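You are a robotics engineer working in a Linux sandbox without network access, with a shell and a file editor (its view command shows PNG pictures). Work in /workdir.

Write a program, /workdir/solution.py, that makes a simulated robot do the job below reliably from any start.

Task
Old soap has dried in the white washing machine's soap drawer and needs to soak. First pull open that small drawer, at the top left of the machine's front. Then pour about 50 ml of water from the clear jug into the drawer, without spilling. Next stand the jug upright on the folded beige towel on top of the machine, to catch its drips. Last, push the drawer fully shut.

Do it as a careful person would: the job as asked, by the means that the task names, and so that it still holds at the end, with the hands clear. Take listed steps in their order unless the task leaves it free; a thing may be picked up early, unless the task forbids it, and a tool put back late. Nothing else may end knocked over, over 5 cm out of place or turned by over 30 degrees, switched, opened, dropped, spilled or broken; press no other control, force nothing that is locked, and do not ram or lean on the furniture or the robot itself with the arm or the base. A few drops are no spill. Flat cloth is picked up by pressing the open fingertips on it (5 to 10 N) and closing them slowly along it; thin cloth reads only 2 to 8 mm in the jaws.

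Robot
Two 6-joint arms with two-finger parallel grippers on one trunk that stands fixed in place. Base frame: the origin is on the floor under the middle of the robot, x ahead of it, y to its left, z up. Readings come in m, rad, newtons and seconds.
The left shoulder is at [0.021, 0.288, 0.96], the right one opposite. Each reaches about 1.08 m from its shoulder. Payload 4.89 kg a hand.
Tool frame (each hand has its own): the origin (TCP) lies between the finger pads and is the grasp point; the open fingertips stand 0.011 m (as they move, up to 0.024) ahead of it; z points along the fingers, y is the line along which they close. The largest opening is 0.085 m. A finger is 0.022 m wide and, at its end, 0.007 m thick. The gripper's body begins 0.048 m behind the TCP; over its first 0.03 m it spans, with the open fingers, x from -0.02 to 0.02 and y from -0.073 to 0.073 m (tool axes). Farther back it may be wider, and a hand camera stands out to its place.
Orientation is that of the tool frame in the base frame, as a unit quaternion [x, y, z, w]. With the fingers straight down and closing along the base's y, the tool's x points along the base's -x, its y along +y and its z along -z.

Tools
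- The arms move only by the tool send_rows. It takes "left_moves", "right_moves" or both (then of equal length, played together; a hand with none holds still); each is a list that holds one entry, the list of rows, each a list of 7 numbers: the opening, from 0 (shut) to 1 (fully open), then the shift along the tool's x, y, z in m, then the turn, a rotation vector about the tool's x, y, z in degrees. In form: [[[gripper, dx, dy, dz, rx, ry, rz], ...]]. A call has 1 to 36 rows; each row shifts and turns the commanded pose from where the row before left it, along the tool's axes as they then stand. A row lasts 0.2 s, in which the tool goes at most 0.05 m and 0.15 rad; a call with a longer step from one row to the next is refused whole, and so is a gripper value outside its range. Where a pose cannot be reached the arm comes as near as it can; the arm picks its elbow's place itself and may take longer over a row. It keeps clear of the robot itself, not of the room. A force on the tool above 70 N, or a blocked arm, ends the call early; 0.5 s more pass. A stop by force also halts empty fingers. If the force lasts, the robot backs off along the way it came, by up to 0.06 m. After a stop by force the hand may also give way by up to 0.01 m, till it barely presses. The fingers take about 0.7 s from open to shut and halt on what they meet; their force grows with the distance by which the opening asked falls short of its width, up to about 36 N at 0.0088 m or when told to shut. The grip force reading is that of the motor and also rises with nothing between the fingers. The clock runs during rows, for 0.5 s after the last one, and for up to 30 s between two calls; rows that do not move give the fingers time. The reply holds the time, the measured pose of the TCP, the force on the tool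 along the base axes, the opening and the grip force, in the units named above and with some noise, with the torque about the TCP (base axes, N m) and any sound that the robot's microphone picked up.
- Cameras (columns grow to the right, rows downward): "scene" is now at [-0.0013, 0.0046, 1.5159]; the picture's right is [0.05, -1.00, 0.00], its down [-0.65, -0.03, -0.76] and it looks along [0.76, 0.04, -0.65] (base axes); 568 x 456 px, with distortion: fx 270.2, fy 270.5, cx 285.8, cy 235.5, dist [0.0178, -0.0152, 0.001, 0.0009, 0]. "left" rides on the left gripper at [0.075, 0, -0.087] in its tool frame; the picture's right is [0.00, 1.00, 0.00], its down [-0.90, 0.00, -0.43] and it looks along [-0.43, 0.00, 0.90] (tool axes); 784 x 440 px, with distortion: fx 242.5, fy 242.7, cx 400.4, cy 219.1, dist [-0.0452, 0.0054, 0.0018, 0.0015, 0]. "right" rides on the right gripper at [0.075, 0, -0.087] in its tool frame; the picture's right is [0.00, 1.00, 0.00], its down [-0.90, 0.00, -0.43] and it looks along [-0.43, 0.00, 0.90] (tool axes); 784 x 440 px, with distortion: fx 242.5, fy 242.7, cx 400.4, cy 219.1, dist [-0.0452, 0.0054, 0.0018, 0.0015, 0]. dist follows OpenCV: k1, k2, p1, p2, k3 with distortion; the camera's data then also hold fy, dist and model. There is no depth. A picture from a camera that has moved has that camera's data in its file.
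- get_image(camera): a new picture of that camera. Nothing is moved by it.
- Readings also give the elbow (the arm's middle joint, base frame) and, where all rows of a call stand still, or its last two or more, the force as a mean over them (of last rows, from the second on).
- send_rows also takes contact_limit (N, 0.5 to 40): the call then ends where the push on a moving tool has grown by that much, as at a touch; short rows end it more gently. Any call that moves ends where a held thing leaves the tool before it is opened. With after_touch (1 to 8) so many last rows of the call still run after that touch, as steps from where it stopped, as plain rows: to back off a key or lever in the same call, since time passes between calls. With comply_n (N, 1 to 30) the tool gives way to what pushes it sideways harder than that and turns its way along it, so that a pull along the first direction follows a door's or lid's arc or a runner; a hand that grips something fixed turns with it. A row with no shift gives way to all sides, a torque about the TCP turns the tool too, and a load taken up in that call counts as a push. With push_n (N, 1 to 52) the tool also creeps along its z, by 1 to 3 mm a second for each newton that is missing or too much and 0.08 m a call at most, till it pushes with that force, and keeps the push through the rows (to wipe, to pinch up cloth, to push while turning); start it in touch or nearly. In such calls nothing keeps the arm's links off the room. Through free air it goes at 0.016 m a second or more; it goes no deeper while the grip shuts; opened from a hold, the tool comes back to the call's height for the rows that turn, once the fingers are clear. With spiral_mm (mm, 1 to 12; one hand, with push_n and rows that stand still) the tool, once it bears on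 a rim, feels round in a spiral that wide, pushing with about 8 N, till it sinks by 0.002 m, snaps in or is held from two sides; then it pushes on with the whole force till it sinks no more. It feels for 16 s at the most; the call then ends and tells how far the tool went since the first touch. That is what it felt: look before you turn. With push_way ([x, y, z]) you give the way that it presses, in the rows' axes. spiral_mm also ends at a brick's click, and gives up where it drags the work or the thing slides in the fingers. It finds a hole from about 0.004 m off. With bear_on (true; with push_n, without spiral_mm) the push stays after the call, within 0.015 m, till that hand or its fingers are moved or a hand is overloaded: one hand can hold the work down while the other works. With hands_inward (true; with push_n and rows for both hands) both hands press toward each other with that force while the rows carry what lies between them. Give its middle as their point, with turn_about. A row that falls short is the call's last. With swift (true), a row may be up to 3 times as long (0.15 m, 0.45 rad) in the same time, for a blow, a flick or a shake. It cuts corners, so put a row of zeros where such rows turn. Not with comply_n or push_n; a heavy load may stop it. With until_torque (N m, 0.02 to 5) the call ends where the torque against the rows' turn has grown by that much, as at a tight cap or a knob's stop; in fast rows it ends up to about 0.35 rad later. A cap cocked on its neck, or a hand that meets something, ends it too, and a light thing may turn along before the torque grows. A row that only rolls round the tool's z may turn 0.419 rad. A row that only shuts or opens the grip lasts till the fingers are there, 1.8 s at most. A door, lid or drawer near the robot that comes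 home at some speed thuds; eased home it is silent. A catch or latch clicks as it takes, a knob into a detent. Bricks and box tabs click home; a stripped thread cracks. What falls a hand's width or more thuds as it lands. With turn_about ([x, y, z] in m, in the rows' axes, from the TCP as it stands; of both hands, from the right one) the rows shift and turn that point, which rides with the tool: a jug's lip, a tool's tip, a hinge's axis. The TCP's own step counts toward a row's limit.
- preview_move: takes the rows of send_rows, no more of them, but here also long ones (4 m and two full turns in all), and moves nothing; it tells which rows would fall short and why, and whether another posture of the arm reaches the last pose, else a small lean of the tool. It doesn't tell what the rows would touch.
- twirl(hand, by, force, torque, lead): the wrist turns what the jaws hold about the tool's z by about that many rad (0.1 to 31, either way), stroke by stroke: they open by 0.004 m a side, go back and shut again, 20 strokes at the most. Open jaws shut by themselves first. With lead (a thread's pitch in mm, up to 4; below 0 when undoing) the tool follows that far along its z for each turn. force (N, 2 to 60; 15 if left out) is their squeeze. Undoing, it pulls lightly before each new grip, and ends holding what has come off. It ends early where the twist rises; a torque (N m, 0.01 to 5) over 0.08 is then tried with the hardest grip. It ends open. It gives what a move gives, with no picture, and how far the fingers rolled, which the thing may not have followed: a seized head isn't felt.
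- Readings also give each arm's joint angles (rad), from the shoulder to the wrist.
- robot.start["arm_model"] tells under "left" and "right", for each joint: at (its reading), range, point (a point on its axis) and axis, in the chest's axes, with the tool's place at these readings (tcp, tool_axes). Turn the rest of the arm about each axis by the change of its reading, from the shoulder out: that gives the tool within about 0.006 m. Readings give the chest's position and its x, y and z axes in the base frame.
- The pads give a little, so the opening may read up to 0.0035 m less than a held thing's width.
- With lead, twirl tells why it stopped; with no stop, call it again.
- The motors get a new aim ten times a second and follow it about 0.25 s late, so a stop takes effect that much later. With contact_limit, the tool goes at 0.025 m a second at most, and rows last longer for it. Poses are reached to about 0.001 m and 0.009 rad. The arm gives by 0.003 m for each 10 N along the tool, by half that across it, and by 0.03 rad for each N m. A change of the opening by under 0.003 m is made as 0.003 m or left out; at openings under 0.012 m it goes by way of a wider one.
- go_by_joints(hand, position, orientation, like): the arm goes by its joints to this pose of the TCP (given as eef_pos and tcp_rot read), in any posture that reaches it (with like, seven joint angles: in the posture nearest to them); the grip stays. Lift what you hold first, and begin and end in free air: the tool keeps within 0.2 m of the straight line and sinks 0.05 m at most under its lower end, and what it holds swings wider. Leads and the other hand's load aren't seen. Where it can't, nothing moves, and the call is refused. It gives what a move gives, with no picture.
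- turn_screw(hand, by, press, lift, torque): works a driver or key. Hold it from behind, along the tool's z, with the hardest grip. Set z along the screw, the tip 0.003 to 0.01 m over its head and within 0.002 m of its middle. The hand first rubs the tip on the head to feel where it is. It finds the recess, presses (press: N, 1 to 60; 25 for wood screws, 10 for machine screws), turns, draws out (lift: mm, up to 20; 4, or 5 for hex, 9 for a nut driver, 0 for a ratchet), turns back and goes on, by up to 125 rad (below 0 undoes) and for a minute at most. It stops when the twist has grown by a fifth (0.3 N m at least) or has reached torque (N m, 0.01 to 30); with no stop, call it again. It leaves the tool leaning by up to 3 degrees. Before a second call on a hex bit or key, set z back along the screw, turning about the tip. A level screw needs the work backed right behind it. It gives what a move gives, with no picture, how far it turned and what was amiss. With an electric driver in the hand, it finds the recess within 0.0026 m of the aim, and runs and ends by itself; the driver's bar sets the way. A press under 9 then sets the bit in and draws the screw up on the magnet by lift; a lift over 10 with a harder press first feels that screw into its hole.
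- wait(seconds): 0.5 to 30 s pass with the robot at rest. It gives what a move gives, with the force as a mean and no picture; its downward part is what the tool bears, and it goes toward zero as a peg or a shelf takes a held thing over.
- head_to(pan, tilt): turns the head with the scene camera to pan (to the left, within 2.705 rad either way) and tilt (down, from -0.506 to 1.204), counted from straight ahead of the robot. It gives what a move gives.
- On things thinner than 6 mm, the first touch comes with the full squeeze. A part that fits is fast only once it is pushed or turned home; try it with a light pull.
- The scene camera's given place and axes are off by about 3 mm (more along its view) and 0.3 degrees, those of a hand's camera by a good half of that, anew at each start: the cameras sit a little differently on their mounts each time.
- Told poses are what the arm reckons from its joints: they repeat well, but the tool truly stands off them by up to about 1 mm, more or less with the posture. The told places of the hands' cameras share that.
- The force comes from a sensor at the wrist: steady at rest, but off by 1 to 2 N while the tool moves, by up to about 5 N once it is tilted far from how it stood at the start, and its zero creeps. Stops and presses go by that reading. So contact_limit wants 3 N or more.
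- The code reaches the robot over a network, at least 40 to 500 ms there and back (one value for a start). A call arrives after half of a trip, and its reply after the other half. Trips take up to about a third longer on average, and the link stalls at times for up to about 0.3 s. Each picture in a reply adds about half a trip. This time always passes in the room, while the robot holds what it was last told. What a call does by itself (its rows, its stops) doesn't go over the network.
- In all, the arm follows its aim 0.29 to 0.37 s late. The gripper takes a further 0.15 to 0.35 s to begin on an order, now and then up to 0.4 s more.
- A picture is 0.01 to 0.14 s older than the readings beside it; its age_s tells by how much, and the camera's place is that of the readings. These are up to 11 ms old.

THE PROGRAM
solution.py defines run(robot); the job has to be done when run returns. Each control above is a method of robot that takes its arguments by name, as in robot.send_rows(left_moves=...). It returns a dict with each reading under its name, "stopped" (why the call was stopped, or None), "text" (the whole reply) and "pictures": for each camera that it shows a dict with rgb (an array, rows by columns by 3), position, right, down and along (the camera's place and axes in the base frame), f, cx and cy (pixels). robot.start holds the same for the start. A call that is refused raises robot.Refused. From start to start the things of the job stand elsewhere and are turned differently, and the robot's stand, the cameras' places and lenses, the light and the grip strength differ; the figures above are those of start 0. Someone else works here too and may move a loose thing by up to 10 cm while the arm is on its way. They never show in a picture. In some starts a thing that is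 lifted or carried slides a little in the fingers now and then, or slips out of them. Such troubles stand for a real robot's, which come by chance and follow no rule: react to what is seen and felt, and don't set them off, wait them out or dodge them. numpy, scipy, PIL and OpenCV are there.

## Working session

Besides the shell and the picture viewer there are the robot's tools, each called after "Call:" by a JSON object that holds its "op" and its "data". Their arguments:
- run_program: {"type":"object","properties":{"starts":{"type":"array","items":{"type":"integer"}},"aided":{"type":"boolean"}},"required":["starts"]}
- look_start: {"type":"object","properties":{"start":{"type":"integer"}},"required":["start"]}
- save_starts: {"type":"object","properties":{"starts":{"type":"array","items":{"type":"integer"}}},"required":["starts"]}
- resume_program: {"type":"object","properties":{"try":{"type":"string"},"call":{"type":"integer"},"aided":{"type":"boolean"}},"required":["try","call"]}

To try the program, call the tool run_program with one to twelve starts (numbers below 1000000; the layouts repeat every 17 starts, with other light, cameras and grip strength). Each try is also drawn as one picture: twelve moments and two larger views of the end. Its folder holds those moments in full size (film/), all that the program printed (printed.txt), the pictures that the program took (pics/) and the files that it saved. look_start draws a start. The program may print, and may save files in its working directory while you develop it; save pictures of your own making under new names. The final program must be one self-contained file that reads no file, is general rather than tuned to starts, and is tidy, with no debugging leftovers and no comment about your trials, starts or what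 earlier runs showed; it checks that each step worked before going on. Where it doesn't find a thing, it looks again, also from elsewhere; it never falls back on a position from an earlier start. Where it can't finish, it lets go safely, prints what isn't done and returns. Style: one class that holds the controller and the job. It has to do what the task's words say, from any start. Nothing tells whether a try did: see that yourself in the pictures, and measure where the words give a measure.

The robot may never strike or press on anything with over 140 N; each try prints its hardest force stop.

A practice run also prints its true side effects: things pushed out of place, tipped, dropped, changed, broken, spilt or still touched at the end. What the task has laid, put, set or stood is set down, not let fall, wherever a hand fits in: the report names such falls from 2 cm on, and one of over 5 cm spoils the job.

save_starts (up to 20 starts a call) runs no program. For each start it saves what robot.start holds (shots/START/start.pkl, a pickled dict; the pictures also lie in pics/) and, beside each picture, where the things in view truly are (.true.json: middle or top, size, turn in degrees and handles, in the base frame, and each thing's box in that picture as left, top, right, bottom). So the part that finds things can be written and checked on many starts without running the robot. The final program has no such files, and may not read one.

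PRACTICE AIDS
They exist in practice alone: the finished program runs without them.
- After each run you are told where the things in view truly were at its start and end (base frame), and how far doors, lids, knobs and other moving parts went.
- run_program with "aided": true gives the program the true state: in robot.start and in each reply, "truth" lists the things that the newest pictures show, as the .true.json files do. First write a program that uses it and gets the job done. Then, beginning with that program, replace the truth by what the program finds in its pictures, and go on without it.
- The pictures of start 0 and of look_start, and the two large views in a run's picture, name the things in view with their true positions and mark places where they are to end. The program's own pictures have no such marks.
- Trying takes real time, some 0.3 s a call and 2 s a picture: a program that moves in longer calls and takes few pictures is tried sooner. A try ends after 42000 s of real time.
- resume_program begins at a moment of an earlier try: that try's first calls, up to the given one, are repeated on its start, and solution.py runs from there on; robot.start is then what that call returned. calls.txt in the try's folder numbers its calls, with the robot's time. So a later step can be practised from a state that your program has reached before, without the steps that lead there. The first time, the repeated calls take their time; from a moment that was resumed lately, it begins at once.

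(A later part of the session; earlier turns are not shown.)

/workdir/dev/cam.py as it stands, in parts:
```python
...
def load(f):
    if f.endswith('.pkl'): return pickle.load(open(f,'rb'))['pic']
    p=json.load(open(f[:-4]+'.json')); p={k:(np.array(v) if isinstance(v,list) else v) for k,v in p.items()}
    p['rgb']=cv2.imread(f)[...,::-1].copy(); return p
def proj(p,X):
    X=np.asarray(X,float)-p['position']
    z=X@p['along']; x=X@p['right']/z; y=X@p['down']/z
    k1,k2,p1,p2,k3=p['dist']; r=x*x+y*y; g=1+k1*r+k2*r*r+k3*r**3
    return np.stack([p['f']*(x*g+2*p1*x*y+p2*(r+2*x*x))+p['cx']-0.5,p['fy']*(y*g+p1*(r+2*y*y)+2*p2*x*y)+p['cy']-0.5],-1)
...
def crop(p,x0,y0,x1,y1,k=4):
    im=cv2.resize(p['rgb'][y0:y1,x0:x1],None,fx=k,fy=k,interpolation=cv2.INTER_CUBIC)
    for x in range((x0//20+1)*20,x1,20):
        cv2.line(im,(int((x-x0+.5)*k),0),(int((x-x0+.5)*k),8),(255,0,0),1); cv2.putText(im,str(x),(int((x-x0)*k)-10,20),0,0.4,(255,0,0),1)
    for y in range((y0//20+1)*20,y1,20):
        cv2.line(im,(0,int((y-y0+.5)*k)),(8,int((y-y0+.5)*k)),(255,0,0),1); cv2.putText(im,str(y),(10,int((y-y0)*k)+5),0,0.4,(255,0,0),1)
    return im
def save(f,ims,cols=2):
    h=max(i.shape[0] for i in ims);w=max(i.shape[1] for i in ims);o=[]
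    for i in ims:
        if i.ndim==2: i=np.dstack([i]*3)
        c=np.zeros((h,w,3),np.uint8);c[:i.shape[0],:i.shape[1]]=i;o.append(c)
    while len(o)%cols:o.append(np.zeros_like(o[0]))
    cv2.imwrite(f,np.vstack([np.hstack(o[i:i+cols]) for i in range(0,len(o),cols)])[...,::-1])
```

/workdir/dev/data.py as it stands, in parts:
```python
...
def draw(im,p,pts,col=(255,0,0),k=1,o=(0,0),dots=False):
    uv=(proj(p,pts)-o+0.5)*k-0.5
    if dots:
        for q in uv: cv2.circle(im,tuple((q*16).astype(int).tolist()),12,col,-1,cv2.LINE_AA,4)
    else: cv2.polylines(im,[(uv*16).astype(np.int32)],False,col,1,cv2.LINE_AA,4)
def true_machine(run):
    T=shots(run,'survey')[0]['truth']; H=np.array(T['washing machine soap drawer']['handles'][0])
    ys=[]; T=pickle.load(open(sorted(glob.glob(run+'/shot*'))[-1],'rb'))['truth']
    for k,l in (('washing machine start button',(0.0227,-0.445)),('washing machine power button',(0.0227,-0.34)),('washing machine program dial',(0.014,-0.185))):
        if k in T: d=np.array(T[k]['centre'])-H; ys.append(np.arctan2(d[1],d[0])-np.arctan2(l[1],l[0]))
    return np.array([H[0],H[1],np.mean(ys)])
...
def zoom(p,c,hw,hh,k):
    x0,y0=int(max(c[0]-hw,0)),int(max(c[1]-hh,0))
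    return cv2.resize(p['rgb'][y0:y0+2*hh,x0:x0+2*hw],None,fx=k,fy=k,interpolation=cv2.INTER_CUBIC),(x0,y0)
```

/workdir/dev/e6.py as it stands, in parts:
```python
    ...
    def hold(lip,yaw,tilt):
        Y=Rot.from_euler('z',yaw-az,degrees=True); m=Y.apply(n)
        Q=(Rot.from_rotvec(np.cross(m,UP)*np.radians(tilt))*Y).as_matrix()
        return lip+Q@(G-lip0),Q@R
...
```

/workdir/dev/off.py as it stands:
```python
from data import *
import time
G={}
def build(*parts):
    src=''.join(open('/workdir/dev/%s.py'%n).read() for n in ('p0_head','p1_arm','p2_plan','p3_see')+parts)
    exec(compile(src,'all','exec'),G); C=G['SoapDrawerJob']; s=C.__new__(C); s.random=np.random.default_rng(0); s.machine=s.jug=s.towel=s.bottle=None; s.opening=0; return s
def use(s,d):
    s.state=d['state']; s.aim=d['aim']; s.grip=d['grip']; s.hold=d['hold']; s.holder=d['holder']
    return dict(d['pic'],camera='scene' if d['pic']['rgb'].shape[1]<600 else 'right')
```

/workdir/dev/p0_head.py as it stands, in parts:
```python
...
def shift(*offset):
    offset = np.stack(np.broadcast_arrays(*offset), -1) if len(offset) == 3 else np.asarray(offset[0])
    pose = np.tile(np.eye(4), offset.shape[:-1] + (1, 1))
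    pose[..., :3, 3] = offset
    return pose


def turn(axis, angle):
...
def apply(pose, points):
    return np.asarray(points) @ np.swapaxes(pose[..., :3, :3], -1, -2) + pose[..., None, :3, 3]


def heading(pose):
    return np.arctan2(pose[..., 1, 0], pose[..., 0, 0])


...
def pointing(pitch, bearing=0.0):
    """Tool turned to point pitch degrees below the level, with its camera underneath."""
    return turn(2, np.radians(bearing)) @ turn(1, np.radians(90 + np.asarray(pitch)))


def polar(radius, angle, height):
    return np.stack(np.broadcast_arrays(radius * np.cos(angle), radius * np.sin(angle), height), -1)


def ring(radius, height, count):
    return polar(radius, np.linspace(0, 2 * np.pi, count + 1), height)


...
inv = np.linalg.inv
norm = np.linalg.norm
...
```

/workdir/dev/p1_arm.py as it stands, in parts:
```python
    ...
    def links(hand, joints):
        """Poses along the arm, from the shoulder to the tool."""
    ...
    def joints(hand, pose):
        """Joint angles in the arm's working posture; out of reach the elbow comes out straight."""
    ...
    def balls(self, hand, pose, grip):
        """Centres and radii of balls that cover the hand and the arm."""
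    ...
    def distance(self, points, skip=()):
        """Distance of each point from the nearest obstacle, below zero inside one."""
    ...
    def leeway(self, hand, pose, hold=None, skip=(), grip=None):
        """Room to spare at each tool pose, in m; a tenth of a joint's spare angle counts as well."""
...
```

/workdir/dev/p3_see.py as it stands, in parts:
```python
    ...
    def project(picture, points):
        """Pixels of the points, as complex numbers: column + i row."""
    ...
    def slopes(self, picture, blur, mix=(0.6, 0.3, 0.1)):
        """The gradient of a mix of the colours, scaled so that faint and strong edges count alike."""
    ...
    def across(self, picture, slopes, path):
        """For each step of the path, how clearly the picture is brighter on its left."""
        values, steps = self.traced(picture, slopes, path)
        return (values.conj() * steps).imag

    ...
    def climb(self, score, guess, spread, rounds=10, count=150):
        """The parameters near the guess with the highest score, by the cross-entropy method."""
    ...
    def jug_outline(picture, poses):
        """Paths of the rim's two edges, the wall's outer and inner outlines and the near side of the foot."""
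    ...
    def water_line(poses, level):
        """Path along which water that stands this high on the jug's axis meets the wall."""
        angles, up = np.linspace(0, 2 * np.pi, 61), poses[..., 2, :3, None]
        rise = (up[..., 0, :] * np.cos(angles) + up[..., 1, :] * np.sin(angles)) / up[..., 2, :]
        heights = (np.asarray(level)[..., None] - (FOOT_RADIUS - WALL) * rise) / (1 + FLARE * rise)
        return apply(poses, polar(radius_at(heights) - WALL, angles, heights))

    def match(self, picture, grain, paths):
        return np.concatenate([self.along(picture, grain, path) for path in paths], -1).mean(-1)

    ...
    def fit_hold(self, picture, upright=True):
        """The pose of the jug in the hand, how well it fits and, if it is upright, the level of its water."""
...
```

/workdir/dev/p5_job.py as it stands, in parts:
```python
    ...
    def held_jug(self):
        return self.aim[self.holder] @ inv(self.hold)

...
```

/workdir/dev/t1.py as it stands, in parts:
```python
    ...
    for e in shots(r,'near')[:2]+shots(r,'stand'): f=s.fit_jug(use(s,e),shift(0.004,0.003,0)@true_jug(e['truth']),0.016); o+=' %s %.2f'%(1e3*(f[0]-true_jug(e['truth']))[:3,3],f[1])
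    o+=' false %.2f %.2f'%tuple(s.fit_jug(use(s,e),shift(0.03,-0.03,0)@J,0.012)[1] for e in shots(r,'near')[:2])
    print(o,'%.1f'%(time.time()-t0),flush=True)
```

View /tmp/a.png

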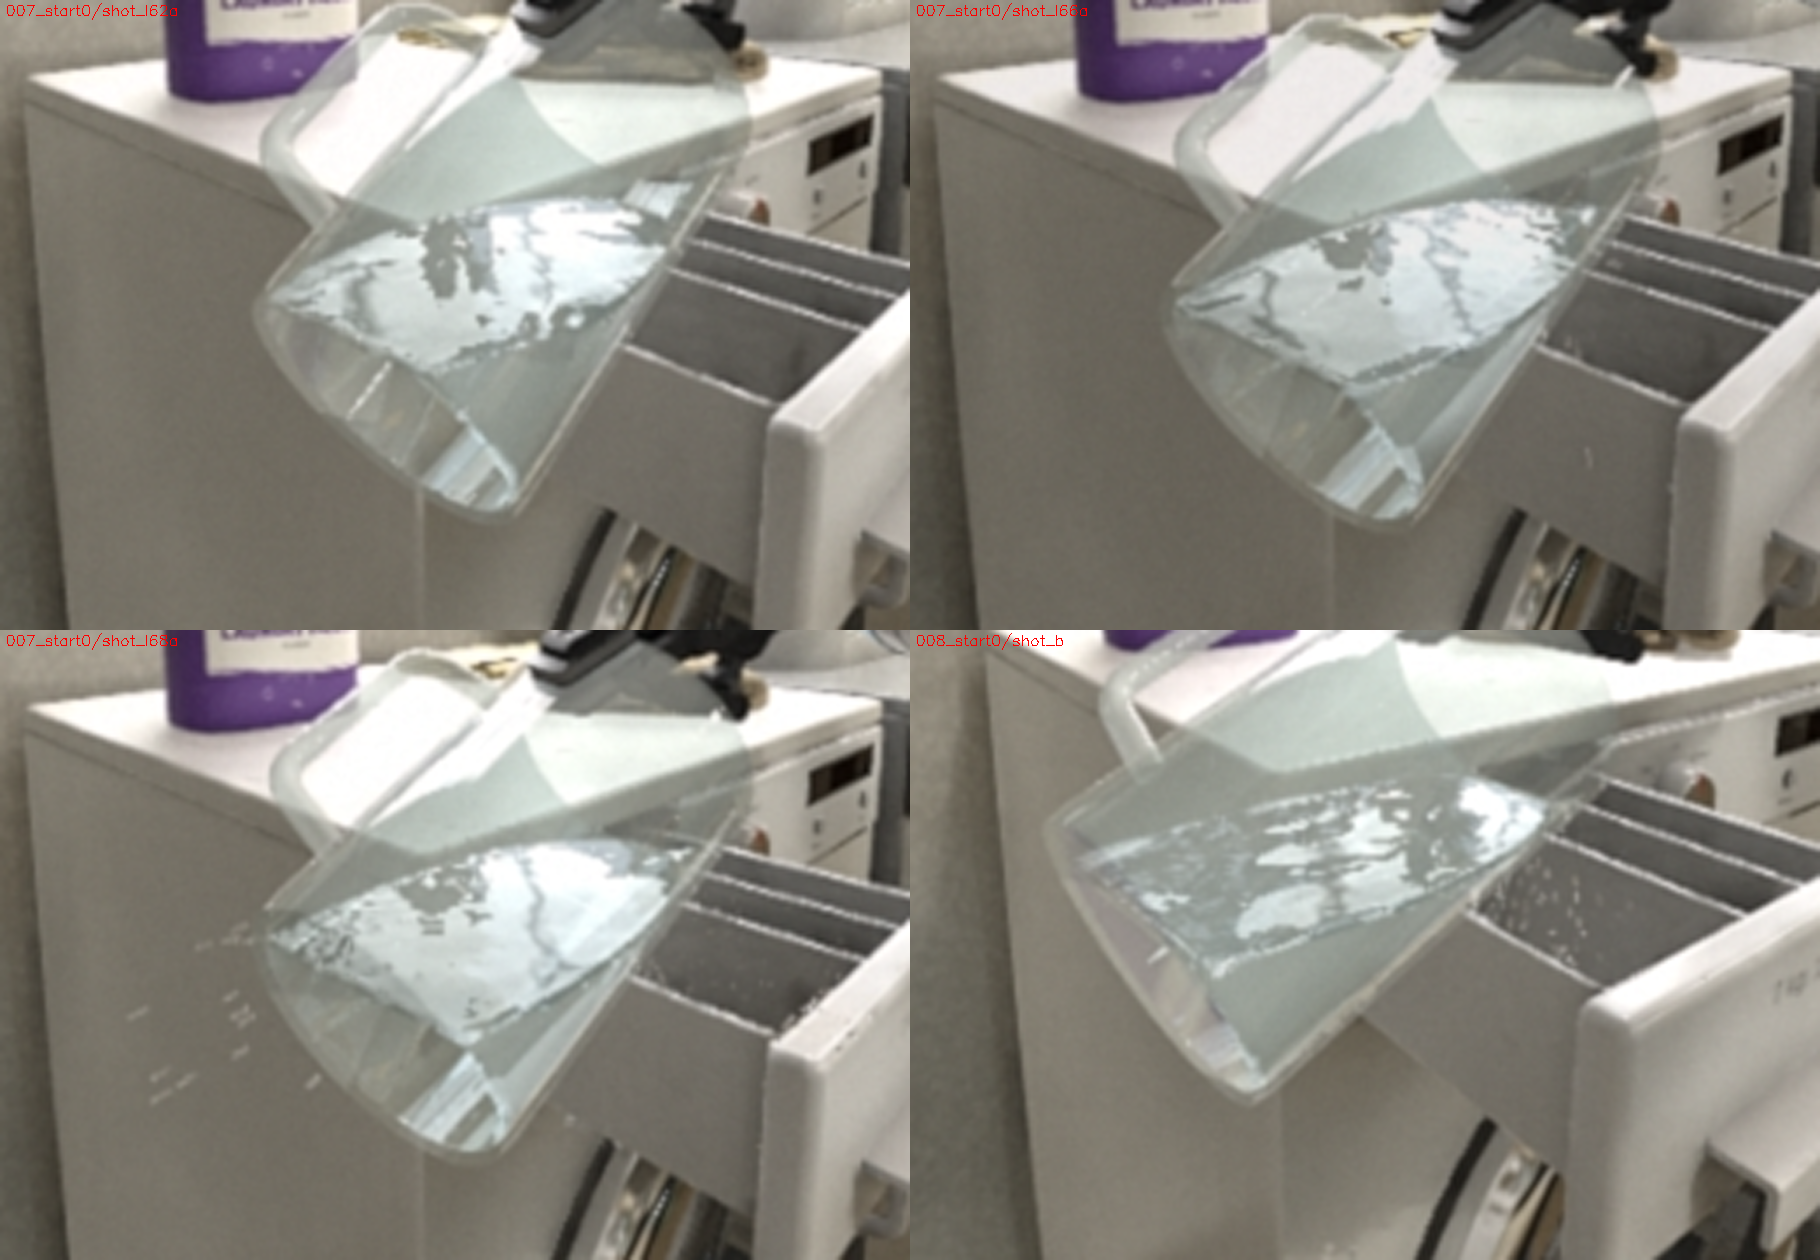

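```bash
cd /workdir/dev; cat > d1.py <<'E'
from off import *
np.set_printoptions(precision=1,suppress=True)
for n in (29,23):
  for f in sorted(glob.glob('/workdir/runs/013_start%d/shot*'%n)):
    d=pickle.load(open(f,'rb')); st=d['state']; P=shift(st['right_eef_pos']); P[:3,:3]=Rotation.from_quat(st['right_tcp_rot']).as_matrix(); A=d['aim']['right']
    if 'gauge' in f: continue
    print(n,f.split('shot_')[1][:18].ljust(18),1e3*(P-A)[:3,3],1e3*Rotation.from_matrix(P[:3,:3]@A[:3,:3].T).as_rotvec())
s=build('p5_job'); d=pickle.load(open(glob.glob('/workdir/runs/013_start24/shot_04*')[0],'rb')); d3=pickle.load(open(glob.glob('/workdir/runs/013_start24/shot_03*')[0],'rb')); use(s,d3)
for k in ('machine','jug','towel','bottle'): setattr(s,k,d[k])
np.set_printoptions(precision=4,suppress=True)
s.grip['right']=0.55; level = pointing(2, 15) @ turn(2, -np.pi / 2); before = s.machine @ shift(- 0.04, 0, 0.7545) @ level
print(s.machine[:2,3],np.degrees(heading(s.machine)),true_machine('/workdir/runs/009_start24'))
print(s.leeway('right',before),s.joints('right',before),s.balls('right',before,.55)[0][-1])
E
OMP_NUM_THREADS=1 python3 d1.py
```

```text
29 01_findmachine_sce [-0.8  0.1  0.4] [0. 0. 0.]
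29 02_viewsoftop_scen [-0.8  0.1  0.4] [0. 0. 0.]
29 03_viewdrawer_righ [-0.7  0.2  0. ] [-3.2  0.1 -3.5]
29 04_viewdrawer_righ [-0.1  2.7  0.8] [-8.3 -2.1 -1. ]
29 05_viewdrawer_righ [-0.3  2.1  0.2] [-2.1  0.2 -1.6]
29 06_lookat_right.pk [-0.8  2.4  1.2] [-7.3  1.6 -0.5]
29 07_lookat_right.pk [-0.2  1.9  0.2] [-4.5 -2.  -4.2]
29 08_jugstillthere_l [-1.9  4.8  3.6] [-8.  0. -6.]
29 09_jugstillthere_l [-1.8  4.7  3.5] [-8.  0. -6.]
29 10_checkhold_left. [-1.5  4.7  3.4] [-8.  0. -6.]
29 11_checkhold_left. [-1.6  4.7  3.4] [-8.  0. -6.]
29 12_lookat_right.pk [ 1.   0.1 -1.7] [-5.9 -0.4 -6.4]
29 13_lookat_right.pk [ 1.1  0.9 -1.6] [-6.4 -1.4 -2.1]
29 14_jugstillthere_r [ 0.9  1.  -2. ] [-12.2  -3.9  -5.9]
29 15_jugstillthere_r [ 1.4  0.3 -2.1] [-11.9  -3.4 -10.2]
29 16_checkhold_right [ 1.   0.1 -2.2] [-6.2  3.8 -0.6]
29 17_checkhold_right [ 1.4  1.5 -2.9] [-8.  -1.5 -2.3]
29 21_tip_right.pkl   [ 2.3  1.  -3.8] [-10.5   4.5  -7.3]
29 25_tip_right.pkl   [ 1.4  0.7 -3.7] [-7.5  0.  -4.6]
29 29_checkhold_right [ 0.1  0.3 -1.3] [-8.3 -0.5 -4.6]
29 30_hoverovertowel_ [ 0.1  0.3 -1.3] [-8.3 -0.5 -4.6]
29 31_lookat_right.pk [-0.3 -1.1 -0.1] [ 1.9 -4.2 -2.4]
29 32_lookat_right.pk [-0.4 -1.6 -0.4] [ 7.5 -6.3 -1. ]
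29 33_standsontowel_s [-0.6 -2.4 -2.9] [ 6. -4.  0.]
29 34_viewdrawer_righ [-1.8 -0.1 -1.6] [  0.1 -14.3   0.8]
29 35_viewdrawer_righ [-2.5 -2.  -3.5] [  4.  -18.   -6.6]
29 36_viewdrawer_righ [-3.3 -1.6 -3.1] [ 11.1 -19.5  -1. ]
29 37_run_scene.pkl   [0. 0. 0.] [0. 0. 0.]
23 01_findmachine_sce [ 0.7 -0.3  0. ] [0. 0. 0.]
23 02_viewsoftop_scen [ 0.7 -0.3  0. ] [0. 0. 0.]
23 03_viewdrawer_righ [ 0.5 -0.5  0.1] [-2.4  3.1 -0.2]
23 04_viewdrawer_righ [-0.4  0.1  1.3] [ 5.4 -3.2 -1.2]
23 05_viewdrawer_righ [-0.1  0.1  0.2] [3.  0.7 0.3]
23 06_lookat_right.pk [-0.1 -1.  -0.3] [ 0.6  6.  -3.6]
23 07_lookat_right.pk [0.  0.2 0.4] [ 4.2 -1.8  2.1]
23 08_jugstillthere_r [0.4 0.1 0.3] [ 1.7 -2.1 -2.1]
23 09_jugstillthere_r [-0.5  0.4  0. ] [ 3.  -3.6 -4. ]
23 10_checkhold_right [-0.   0.1 -0.2] [ 0.6  4.5 -3.9]
23 11_checkhold_right [ 0.9 -0.5  0.1] [-0.5  2.3 -8.4]
23 12_carry_scene.pkl [ 0.9 -0.5  0.1] [-0.5  2.3 -8.4]
23 13_checkhold_right [ 0.7 -0.4  0.2] [ -1.1   4.9 -12.6]
23 17_tip_right.pkl   [ 1.8  0.3 -0.4] [ -0.4   1.  -16.3]
23 21_checkhold_right [-3.4 -4.7  0.8] [  2.4   5.  -14.1]
23 22_hoverovertowel_ [-3.4 -4.7  0.8] [  2.4   5.  -14.1]
23 23_checkhold_right [-3.4 -5.1  0.8] [  3.7   2.1 -12.5]
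23 24_hoverovertowel_ [-3.4 -5.1  0.8] [  3.7   2.1 -12.5]
23 25_lookat_right.pk [-0.7  0.4 -0.4] [-1.1 -3.4 -0.8]
23 26_lookat_right.pk [-0.3 -0.1 -0.4] [-0.4  2.3 -0.6]
23 27_standsontowel_s [-1.5  1.   0.4] [-4. -6. -2.]
23 28_viewdrawer_righ [-1.3  0.1 -0.9] [-2.1 -9.5  5.3]
23 29_run_scene.pkl   [-2.1  0.  -1.8] [  2. -10.   0.]
[0.5646 0.1534] 5.849705839971287 [0.563  0.154  0.1039]
0.023394800530487644 [ 0.8606  1.3772  1.5037  4.4119  2.0672 -1.5519] [0.2988 0.0632 0.7629]
```

```bash
cd /workdir/dev; cat > d2.py <<'E'
from off import *
s=build('p5_job'); d=pickle.load(open(glob.glob('/workdir/runs/013_start24/shot_04*')[0],'rb')); d3=pickle.load(open(glob.glob('/workdir/runs/013_start24/shot_03*')[0],'rb')); use(s,d3)
for k in ('machine','jug','towel','bottle'): setattr(s,k,d[k])
np.set_printoptions(precision=3,suppress=True,linewidth=200)
s.grip['right']=0.55; level = pointing(2, 15) @ turn(2, -np.pi / 2); before = s.machine @ shift(- 0.04, 0, 0.7545) @ level
a,b=s.joints('right',np.array([s.aim['right'],before]))
for q in np.linspace(a,b,12):
    P=s.links('right',q)[-1]; c,r=s.balls('right',P,.55); o=s.balls('left',s.aim['left'],1)[0]; D=s.distance(c)-r
    print(q,'%.3f'%s.leeway('right',P),'wrist %.3f other %.3f dist %.3f %d'%(c[-1,0],norm(c[:,None]-o[8:],axis=-1).min(),D.min(),D.argmin()),apply(inv(s.machine),c)[D.argmin()])
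print(s.jug[:3,3],s.bottle[:3,3])
E
OMP_NUM_THREADS=1 python3 d2.py
```

```text
[0.841 0.291 1.682 2.306 1.858 0.685] 0.108 wrist 0.345 other 0.284 dist 0.156 0 [-0.118 -0.003  1.02 ]
[0.843 0.39  1.665 2.497 1.877 0.482] 0.106 wrist 0.358 other 0.291 dist 0.113 4 [-0.078 -0.03   0.999]
[0.844 0.488 1.649 2.689 1.896 0.278] 0.081 wrist 0.368 other 0.289 dist 0.081 4 [-0.043 -0.005  0.979]
[0.846 0.587 1.633 2.88  1.915 0.075] 0.059 wrist 0.375 other 0.287 dist 0.059 4 [-0.015  0.016  0.958]
[ 0.848  0.686  1.617  3.072  1.934 -0.128] 0.046 wrist 0.378 other 0.287 dist 0.046 4 [0.007 0.032 0.938]
[ 0.85   0.785  1.601  3.263  1.953 -0.332] 0.038 wrist 0.377 other 0.286 dist 0.038 0 [-0.008  0.082  0.891]
[ 0.852  0.883  1.585  3.455  1.972 -0.535] 0.012 wrist 0.373 other 0.284 dist 0.012 0 [0.    0.082 0.863]
[ 0.853  0.982  1.568  3.646  1.991 -0.738] 0.004 wrist 0.365 other 0.281 dist 0.004 0 [0.004 0.077 0.835]
[ 0.855  1.081  1.552  3.838  2.01  -0.942] -0.009 wrist 0.354 other 0.285 dist -0.009 4 [0.025 0.048 0.853]
[ 0.857  1.18   1.536  4.029  2.029 -1.145] -0.004 wrist 0.339 other 0.299 dist -0.004 4 [0.012 0.038 0.83 ]
[ 0.859  1.278  1.52   4.22   2.048 -1.349] 0.004 wrist 0.320 other 0.321 dist 0.004 0 [-0.016  0.029  0.752]
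[ 0.861  1.377  1.504  4.412  2.067 -1.552] 0.023 wrist 0.299 other 0.322 dist 0.023 2 [-0.08  -0.011  0.716]
[0.67  0.134 0.85 ] [0.97  0.089 0.85 ]
```

```bash
cd /workdir/dev; cat >> off.py <<'E'
def shot(r,n): return pickle.load(open(glob.glob('/workdir/runs/%s/shot_%02d_*.pkl'%(r.replace('_','_start'),n))[0],'rb'))
def restore(s,d):
    p=use(s,d)
    for k in ('machine','jug','towel','bottle','opening'): setattr(s,k,d[k])
    return d['pic'] if 'camera' in d['pic'] else p
E
cat > d3.py <<'E'
from off import *
s=build('p5_job'); ims=[]
for a in sys.argv[1:]:
    r,n=a.split(':'); d=shot(r,int(n)); p=restore(s,d); pose,sc,lv=s.fit_hold(p)
    c=proj(p,apply(pose,[[0,0,0.12]]))[0]; im,o=zoom(p,c,170,150,2.6); raw=im.copy()
    for path in s.jug_outline(p,pose): draw(im,p,path,k=2.6,o=o,dots=True)
    draw(im,p,s.water_line(pose,lv),(0,0,255),2.6,o,True); cv2.putText(im,'%s %.2f %.4f'%(a,sc,lv),(5,20),0,0.6,(255,0,0),1); ims.append(cv2.copyMakeBorder(im,0,780-im.shape[0],0,884-im.shape[1],0))
save('/tmp/a.png',ims,2)
E
OMP_NUM_THREADS=1 python3 d3.py 013_20:17 013_20:21
```

```text
(no output)
```

View /tmp/a.png

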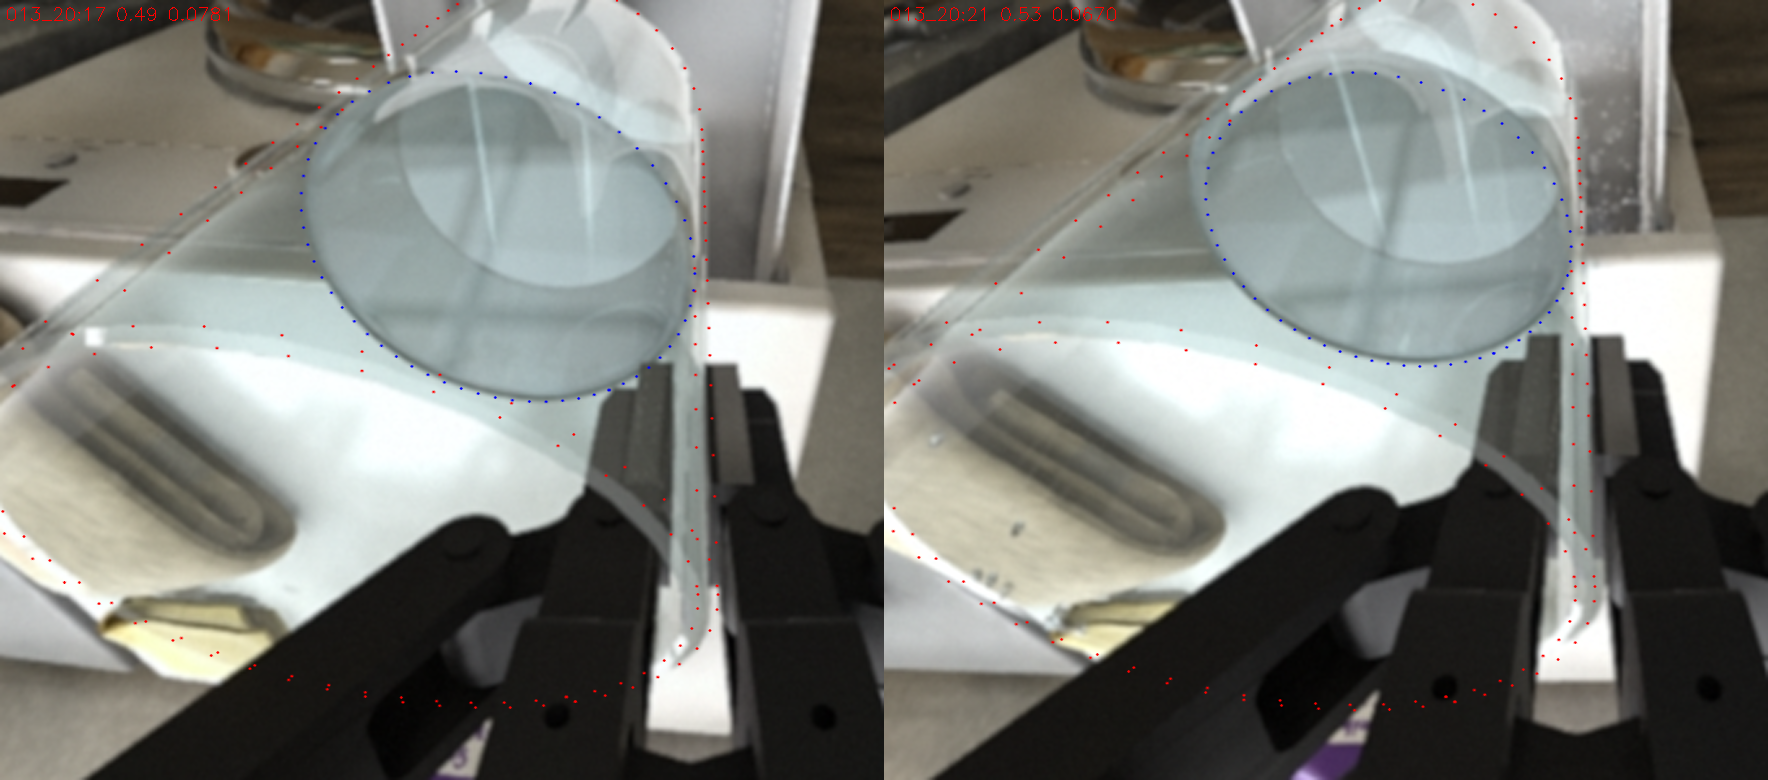

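```bash
cd /workdir/dev; cat > d4.py <<'E'
from off import *
s=build('p5_job'); np.set_printoptions(precision=1,suppress=True)
def wide(s,p,N=40):
    self=s; picture=p
    pivot = turn(2, np.arctan2(self.hold[1, 3], self.hold[0, 3])) @ shift(0.053, 0, self.hold[2, 3])
    pinched, levels = self.held_jug() @ pivot, np.arange(0.035, 0.115, 0.0005)
    grains = [self.grain(picture, blur) for blur in (2, 1.1, 0.5)]
    fine, broad = self.slopes(picture, 1.5), self.slopes(picture, 2.5) + self.slopes(picture, 2.5, (1.3, -0.8, -0.5))
    def posed(slides): return pinched @ turn(0, slides[..., 3]) @ turn(1, slides[..., 4]) @ shift(slides[..., :3]) @ inv(pivot)
    def parts(slides, grain):
        poses = posed(slides)
        return self.match(picture, grain, self.jug_outline(picture, poses)), -self.across(picture, fine, self.water_line(poses, slides[:, 5])).mean(1)
    def score(a,g): u,v=parts(a,g); return 0.72*u+0.2*v
    spread, fits = np.array([0.001, 0.0015, 0.0015, 0.015, 0.01, 0.002]), []
    for slide in self.random.normal(0, [.003,.003,.003,.02,.02,0], (N, 6)):
        slide[5] = levels[np.argmin(self.across(picture, broad, self.water_line(posed(slide), levels)).mean(1))]
        for grain, part in zip(grains, (1, 0.4, 0.2)):
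            slide, fit = self.climb(lambda slides: score(slides, grain), slide, part * spread, 10, 150)
        fits.append((slide, fit, parts(slide[None],grain)))
    fits.sort(key=lambda f:-f[1])
    for f in fits[:8]: print('   %.3f'%f[1],1e3*f[0],'%.2f %.2f'%(f[2][0][0],f[2][1][0]))
    return posed(fits[0][0]),fits[0][1],fits[0][0][5]
ims=[]
for a in sys.argv[1:]:
    r,n=a.split(':'); d=shot(r,int(n)); p=restore(s,d); t0=time.time(); print(a,s.fit_hold(p)[1:],time.time()-t0); pose,sc,lv=wide(s,p)
    c=proj(p,apply(pose,[[0,0,0.1]]))[0]; im,o=zoom(p,c+[-10,15],170,150,2.6)
    for path in s.jug_outline(p,pose): draw(im,p,path,k=2.6,o=o,dots=True)
    draw(im,p,s.water_line(pose,lv),(0,0,255),2.6,o,True); cv2.putText(im,'%s %.2f %.4f'%(a,sc,lv),(5,20),0,0.6,(255,0,0),1); ims.append(cv2.copyMakeBorder(im,0,780-im.shape[0],0,884-im.shape[1],0))
save('/tmp/a.png',ims,2)
E
OMP_NUM_THREADS=1 python3 d4.py 013_20:17 013_20:21
```

```text
013_20:17 (np.float64(0.49321152360686793), np.float64(0.07811770504227193)) 0.6940948963165283
   0.495 [ -1.    2.9  -6.  -40.9  -9.3  84.8] 0.44 0.90
   0.493 [-0.   0.   0.   0.2 -0.1 78.1] 0.47 0.77
   0.493 [ 0.   0.   0.   0.3  0.  78.1] 0.47 0.77
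   0.493 [ 0.   0.   0.   0.2 -0.3 78.1] 0.47 0.77
   0.493 [ 0.   0.   0.   0.2 -0.2 78.1] 0.47 0.77
   0.493 [ 0.   0.   0.1  0.1 -0.3 78.1] 0.47 0.77
   0.493 [-0.   0.   0.   0.2 -0.1 78.1] 0.47 0.77
   0.493 [ 0.   0.   0.   0.3 -0.  78.1] 0.47 0.77
013_20:21 (np.float64(0.5249931700470054), np.float64(0.06696738157861891)) 0.6750826835632324
   0.526 [ 0.1 -0.1 -0.  -0.1 -1.5 67. ] 0.51 0.79
   0.525 [ 0.1 -0.1 -0.  -0.4 -1.3 66.9] 0.51 0.79
   0.525 [ 0.1 -0.1 -0.  -0.2 -1.5 67. ] 0.51 0.79
   0.525 [ 0.1 -0.1 -0.1 -0.3 -1.3 66.9] 0.51 0.79
   0.525 [ 0.  -0.1 -0.1 -0.3 -1.3 67. ] 0.51 0.79
   0.525 [ 0.1 -0.1 -0.1 -0.3 -1.2 67. ] 0.51 0.79
   0.525 [ 0.1 -0.1 -0.1 -0.3 -1.4 67. ] 0.51 0.79
   0.525 [ 0.1 -0.  -0.  -0.4 -1.2 67. ] 0.51 0.79
```

View /tmp/a.png

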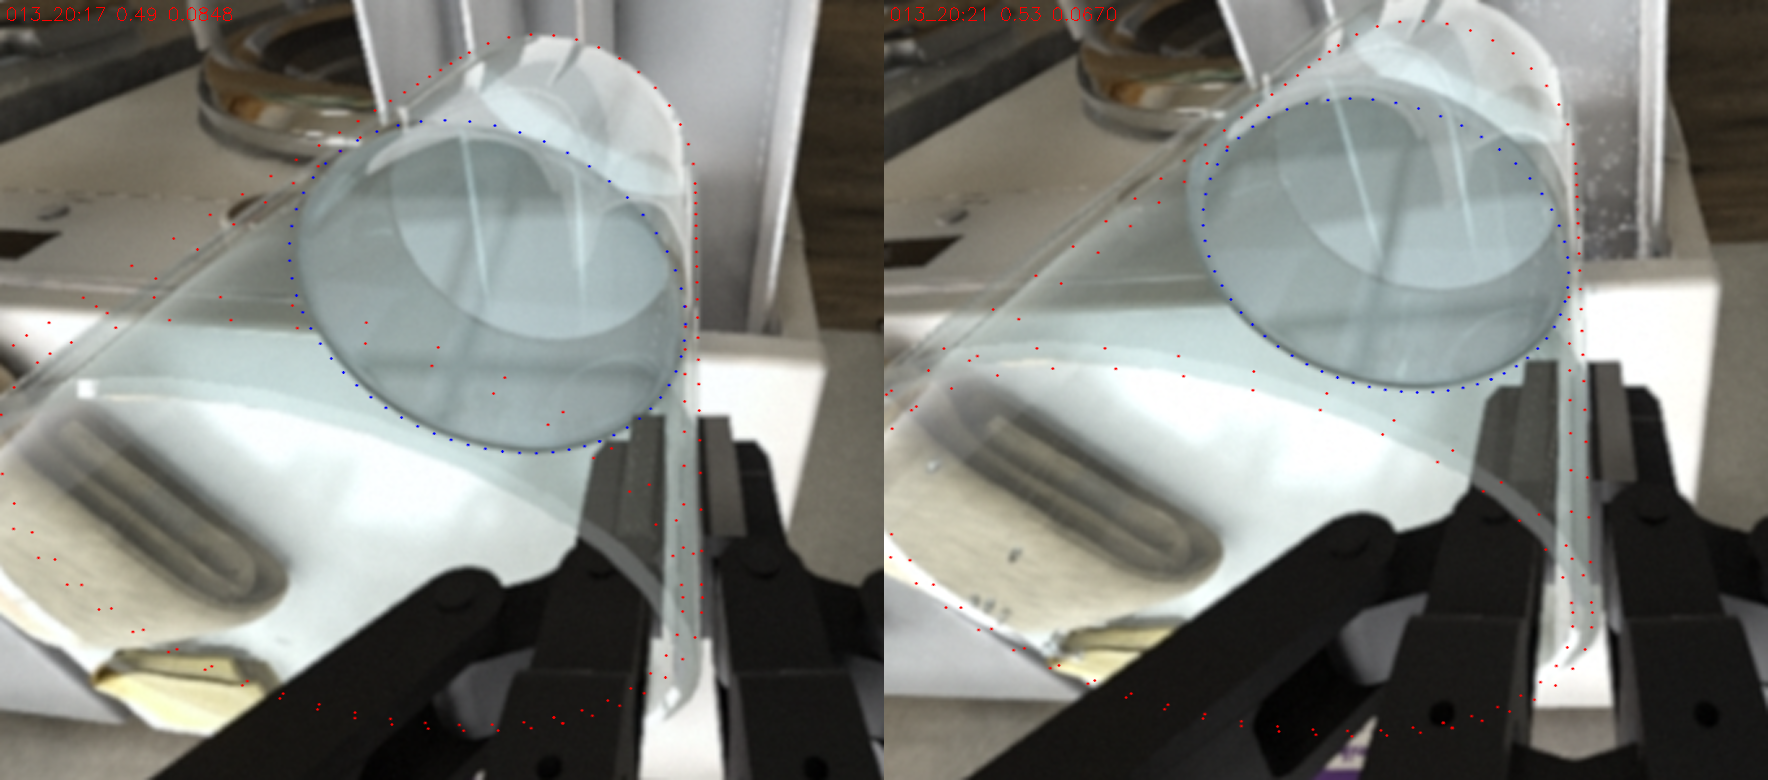

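```bash
cd /workdir/dev; cat > d5.py <<'E'
from off import *
from scipy.optimize import least_squares
s=build('p5_job'); np.set_printoptions(precision=1,suppress=True)
for n in (19,20,21,22,23,25,27,28,29,31): d=shot('013_%d'%n,12); print(n,d['truth']['water jug']['size'],d['pic']['f'],d['pic']['dist'][0],end=' | ')
d=shot('013_20',17); p=restore(s,d); pose=s.held_jug()
im=p['rgb'][80:400,100:440]; lab=cv2.cvtColor(im,cv2.COLOR_RGB2LAB); lab[...,0]=cv2.createCLAHE(4,(6,6)).apply(lab[...,0]); q=dict(p); q['rgb']=p['rgb'].copy(); q['rgb'][80:400,100:440]=cv2.cvtColor(lab,cv2.COLOR_LAB2RGB)
save('/tmp/a.png',[crop(q,100,80,440,400,4)],1)
E
OMP_NUM_THREADS=1 python3 d5.py
```

```text
19 [0.155, 0.107, 0.16] 242.5 -0.0452 | 20 [0.155, 0.107, 0.16] 242.5 -0.0452 | 21 [0.155, 0.107, 0.16] 242.5 -0.0452 | 22 [0.155, 0.107, 0.16] 242.5 -0.0452 | 23 [0.155, 0.107, 0.16] 310.6 0.0178 | 25 [0.155, 0.107, 0.16] 242.5 -0.0452 | 27 [0.155, 0.107, 0.16] 242.5 -0.0452 | 28 [0.155, 0.107, 0.16] 242.5 -0.0452 | 29 [0.155, 0.107, 0.16] 242.5 -0.0452 | 31 [0.155, 0.107, 0.16] 242.5 -0.0452 | 
```

View /tmp/a.png

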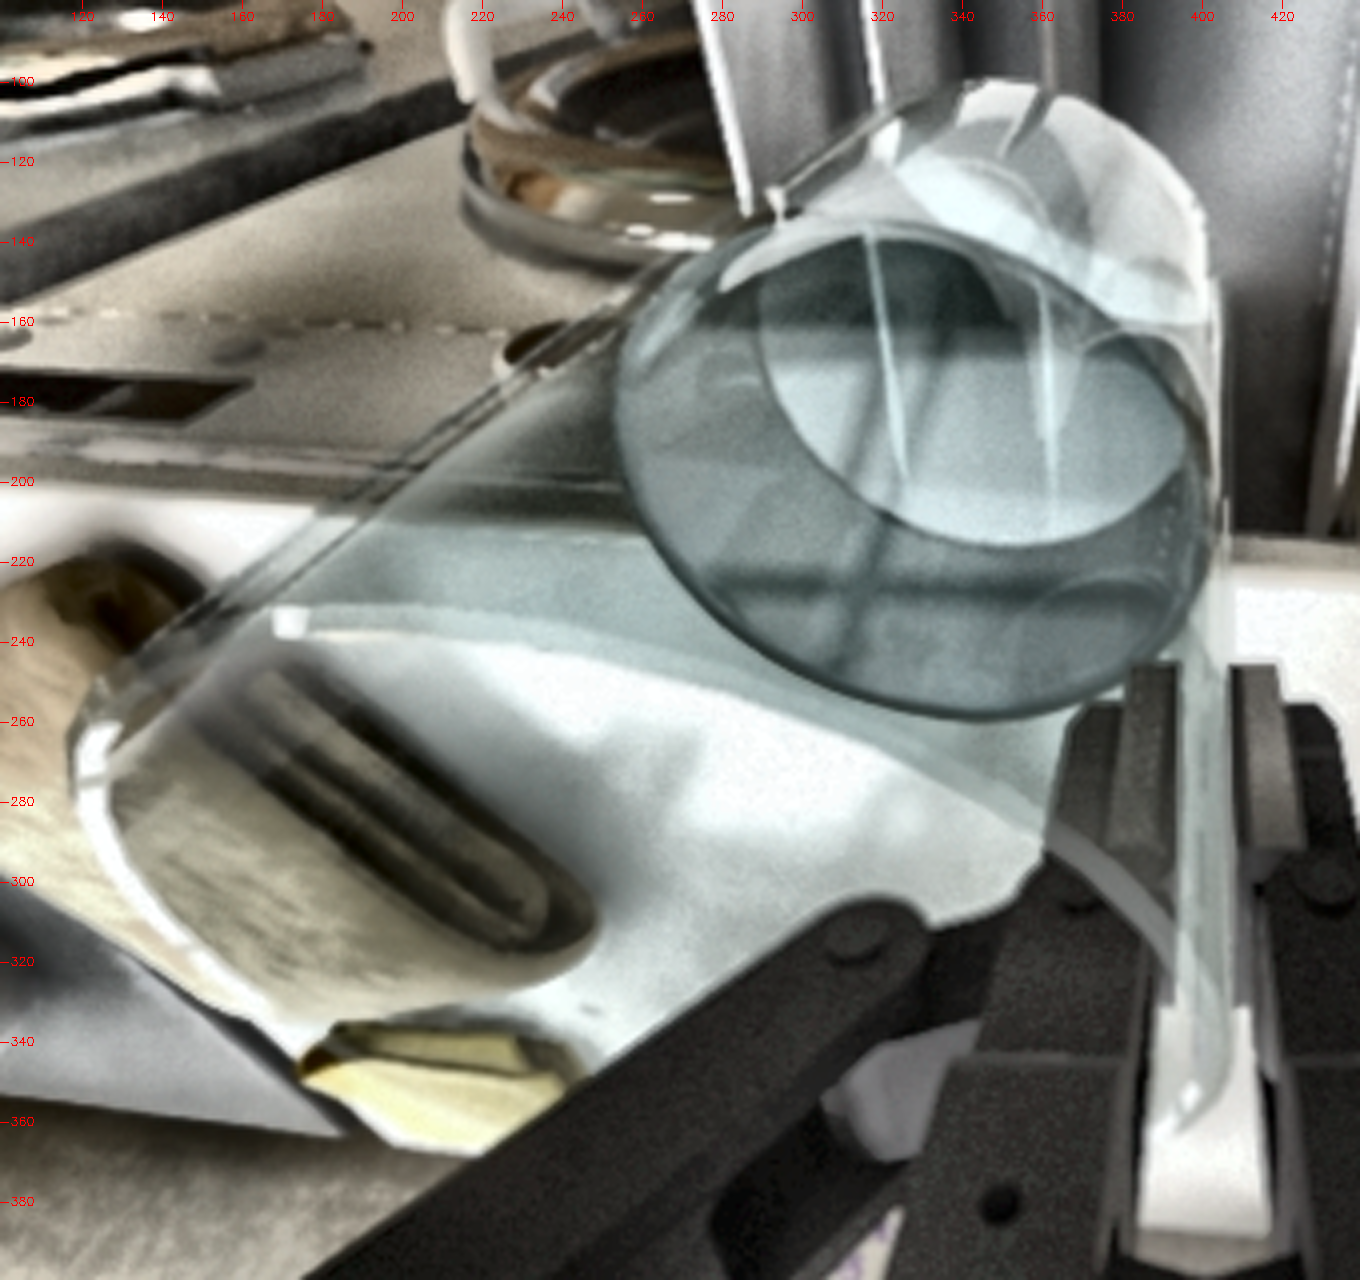

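```bash
cd /workdir/dev; cat > d6.py <<'E'
from off import *
from scipy.optimize import least_squares
s=build('p5_job'); np.set_printoptions(precision=1,suppress=True)
d=shot('013_20',17); p=restore(s,d); pose0=s.held_jug()
L=dict(ro=[(300,604),(420,606),(560,632),(700,672),(850,727),(1000,802),(1100,858),(1160,915),(68,760),(75,820),(105,890),(1228,1060),(1200,1115)],
ri=[(320,631),(450,632),(600,664),(750,715),(900,775),(1050,857),(1130,920),(1170,975),(108,790),(135,880),(200,948)],
wall=[(150,640),(330,495),(500,370),(680,255),(790,185),(900,115),(1222,300),(1228,520),(1230,700),(1232,950)],
foot=[(965,87),(1010,80),(1080,98),(1140,140),(1190,195)],
water=[(615,400),(640,520),(720,620),(850,695),(980,720),(1080,707),(1190,615),(1212,500),(1180,385),(1080,300),(900,222),(780,215),(680,265),(630,335)])
L={k:(np.array(v)/4+[99.5,79.5])@[1,1j] for k,v in L.items()}
def dist(pts,paths):
    q=np.concatenate([s.project(p,a)[:-1] for a in paths]); t=np.concatenate([np.diff(s.project(p,a)) for a in paths]); i=np.abs(pts[:,None]-q).argmin(1); return ((pts-q[i])*np.conj(t[i])/np.abs(t[i])).imag
def res(x,free):
    g=dict(rf=.0503,rr=.0552,h=.16,w=.003,wo=0.)
    for k,v in zip(free,x[6:]): g[k]+=v
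    P=pose0@shift(x[0],x[1],x[2]+.14)@turn(0,x[3])@turn(1,x[4])@shift(0,0,-.14)
    R=lambda z:g['rf']+(g['rr']-g['rf'])*z/g['h']
    eye=apply(inv(P),[p['position']])[0]; f=np.arctan2(eye[1],eye[0]); sp=np.arccos(R(eye[2])/norm(eye[:2])); z=np.linspace(0,g['h'],100)
    a=np.linspace(0,2*np.pi,400); up=P[2,:3]; hw=x[5]-R(x[5])*(up[0]*np.cos(a)+up[1]*np.sin(a))
    return np.concatenate([dist(L['ro'],[apply(P,ring(g['rr'],g['h'],400))]),dist(L['ri'],[apply(P,ring(g['rr']-g['w'],g['h'],400))]),dist(L['wall'],[apply(P,polar(R(z),f+w*sp,z)) for w in(1,-1)]),
      dist(L['foot'],[apply(P,ring(g['rf'],.002,400))]),dist(L['water'],[apply(P,polar(R(hw)-g['w']+g['wo'],a,hw))])])
for free in ([],['rf'],['rf','rr'],['rf','rr','w','wo']):
    r=least_squares(res,[0,0,0,0,0,.078]+[0]*len(free),args=(free,),x_scale=.001,diff_step=None); print(free,1e3*r.x,'rms %.2f'%np.sqrt(np.mean(r.fun**2))); print(r.fun)
E
OMP_NUM_THREADS=1 python3 d6.py
```

```text
[] [ -0.5  -1.6   0.8  20.7 -26.   75.8] rms 1.54
[ 0.7  0.6 -1.  -2.1 -2.1 -1.8  0.8  0.5 -2.  -0.2  2.7  0.8 -0.9  2.3  2.6  0.6 -1.5 -1.1  0.2  1.2  0.5 -2.   0.4 -0.2 -1.3  0.9  1.2 -1.5 -2.9 -4.1  3.5  1.2  0.  -1.4 -0.6  1.3  1.4 -0.1 -0.6
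  0.7  0.5 -0.1 -0.5 -0.1  0.8 -0.1 -0.3  2.4 -1.   0.1  3.1  2.4  1.3]
['rf'] [ -0.8  -1.1   0.7  27.1 -20.8  77.2  -1.4] rms 1.51
[ 0.6  0.6 -0.8 -1.8 -1.9 -1.7  0.7  0.3 -2.4 -0.1  3.2  0.3 -1.1  2.2  2.7  0.8 -1.3 -1.   0.2  1.   0.1 -2.3  0.8  0.5 -2.   0.6  1.1 -1.4 -2.6 -3.6  2.7  0.8 -0.  -1.  -0.7  1.1  1.1 -0.3 -0.6
  0.8  0.6 -0.  -0.5  0.   1.   0.3  0.2  2.8 -0.7  0.4  3.3  2.7  1.5]
['rf', 'rr'] [ -0.4  -1.7   0.4  28.2 -20.1  76.8  -1.1   0.4] rms 1.51
[ 0.6  0.7 -0.7 -1.7 -1.8 -1.7  0.8  0.3 -2.4 -0.1  3.3  0.2 -1.1  2.1  2.7  0.8 -1.2 -0.9  0.1  0.9  0.  -2.3  0.9  0.7 -2.   0.5  1.  -1.4 -2.6 -3.6  2.7  0.8  0.  -0.9 -0.6  1.3  1.3 -0.1 -0.5
  0.8  0.5 -0.1 -0.5 -0.   1.   0.2  0.1  2.7 -0.8  0.3  3.2  2.6  1.4]
['rf', 'rr', 'w', 'wo'] [ -3.4   3.3   2.7  27.8 -19.8  80.8  -5.7  -2.6  -0.3   1.3] rms 1.24
[ 0.8  0.9 -0.5 -1.6 -1.6 -1.5  0.9  0.4 -2.3 -0.   3.3  0.4 -0.8  1.8  2.4  0.5 -1.5 -1.2 -0.1  0.7 -0.3 -2.8  0.5  0.4 -1.7  1.3  2.3  0.3 -0.7 -1.4  0.8 -0.6 -1.  -1.4 -0.2  1.   0.6 -0.8 -0.6
 -0.2 -0.  -0.3 -0.6 -0.2  0.6 -0.5 -0.9  1.5 -2.1 -1.1  1.7  1.1  0.2]
```

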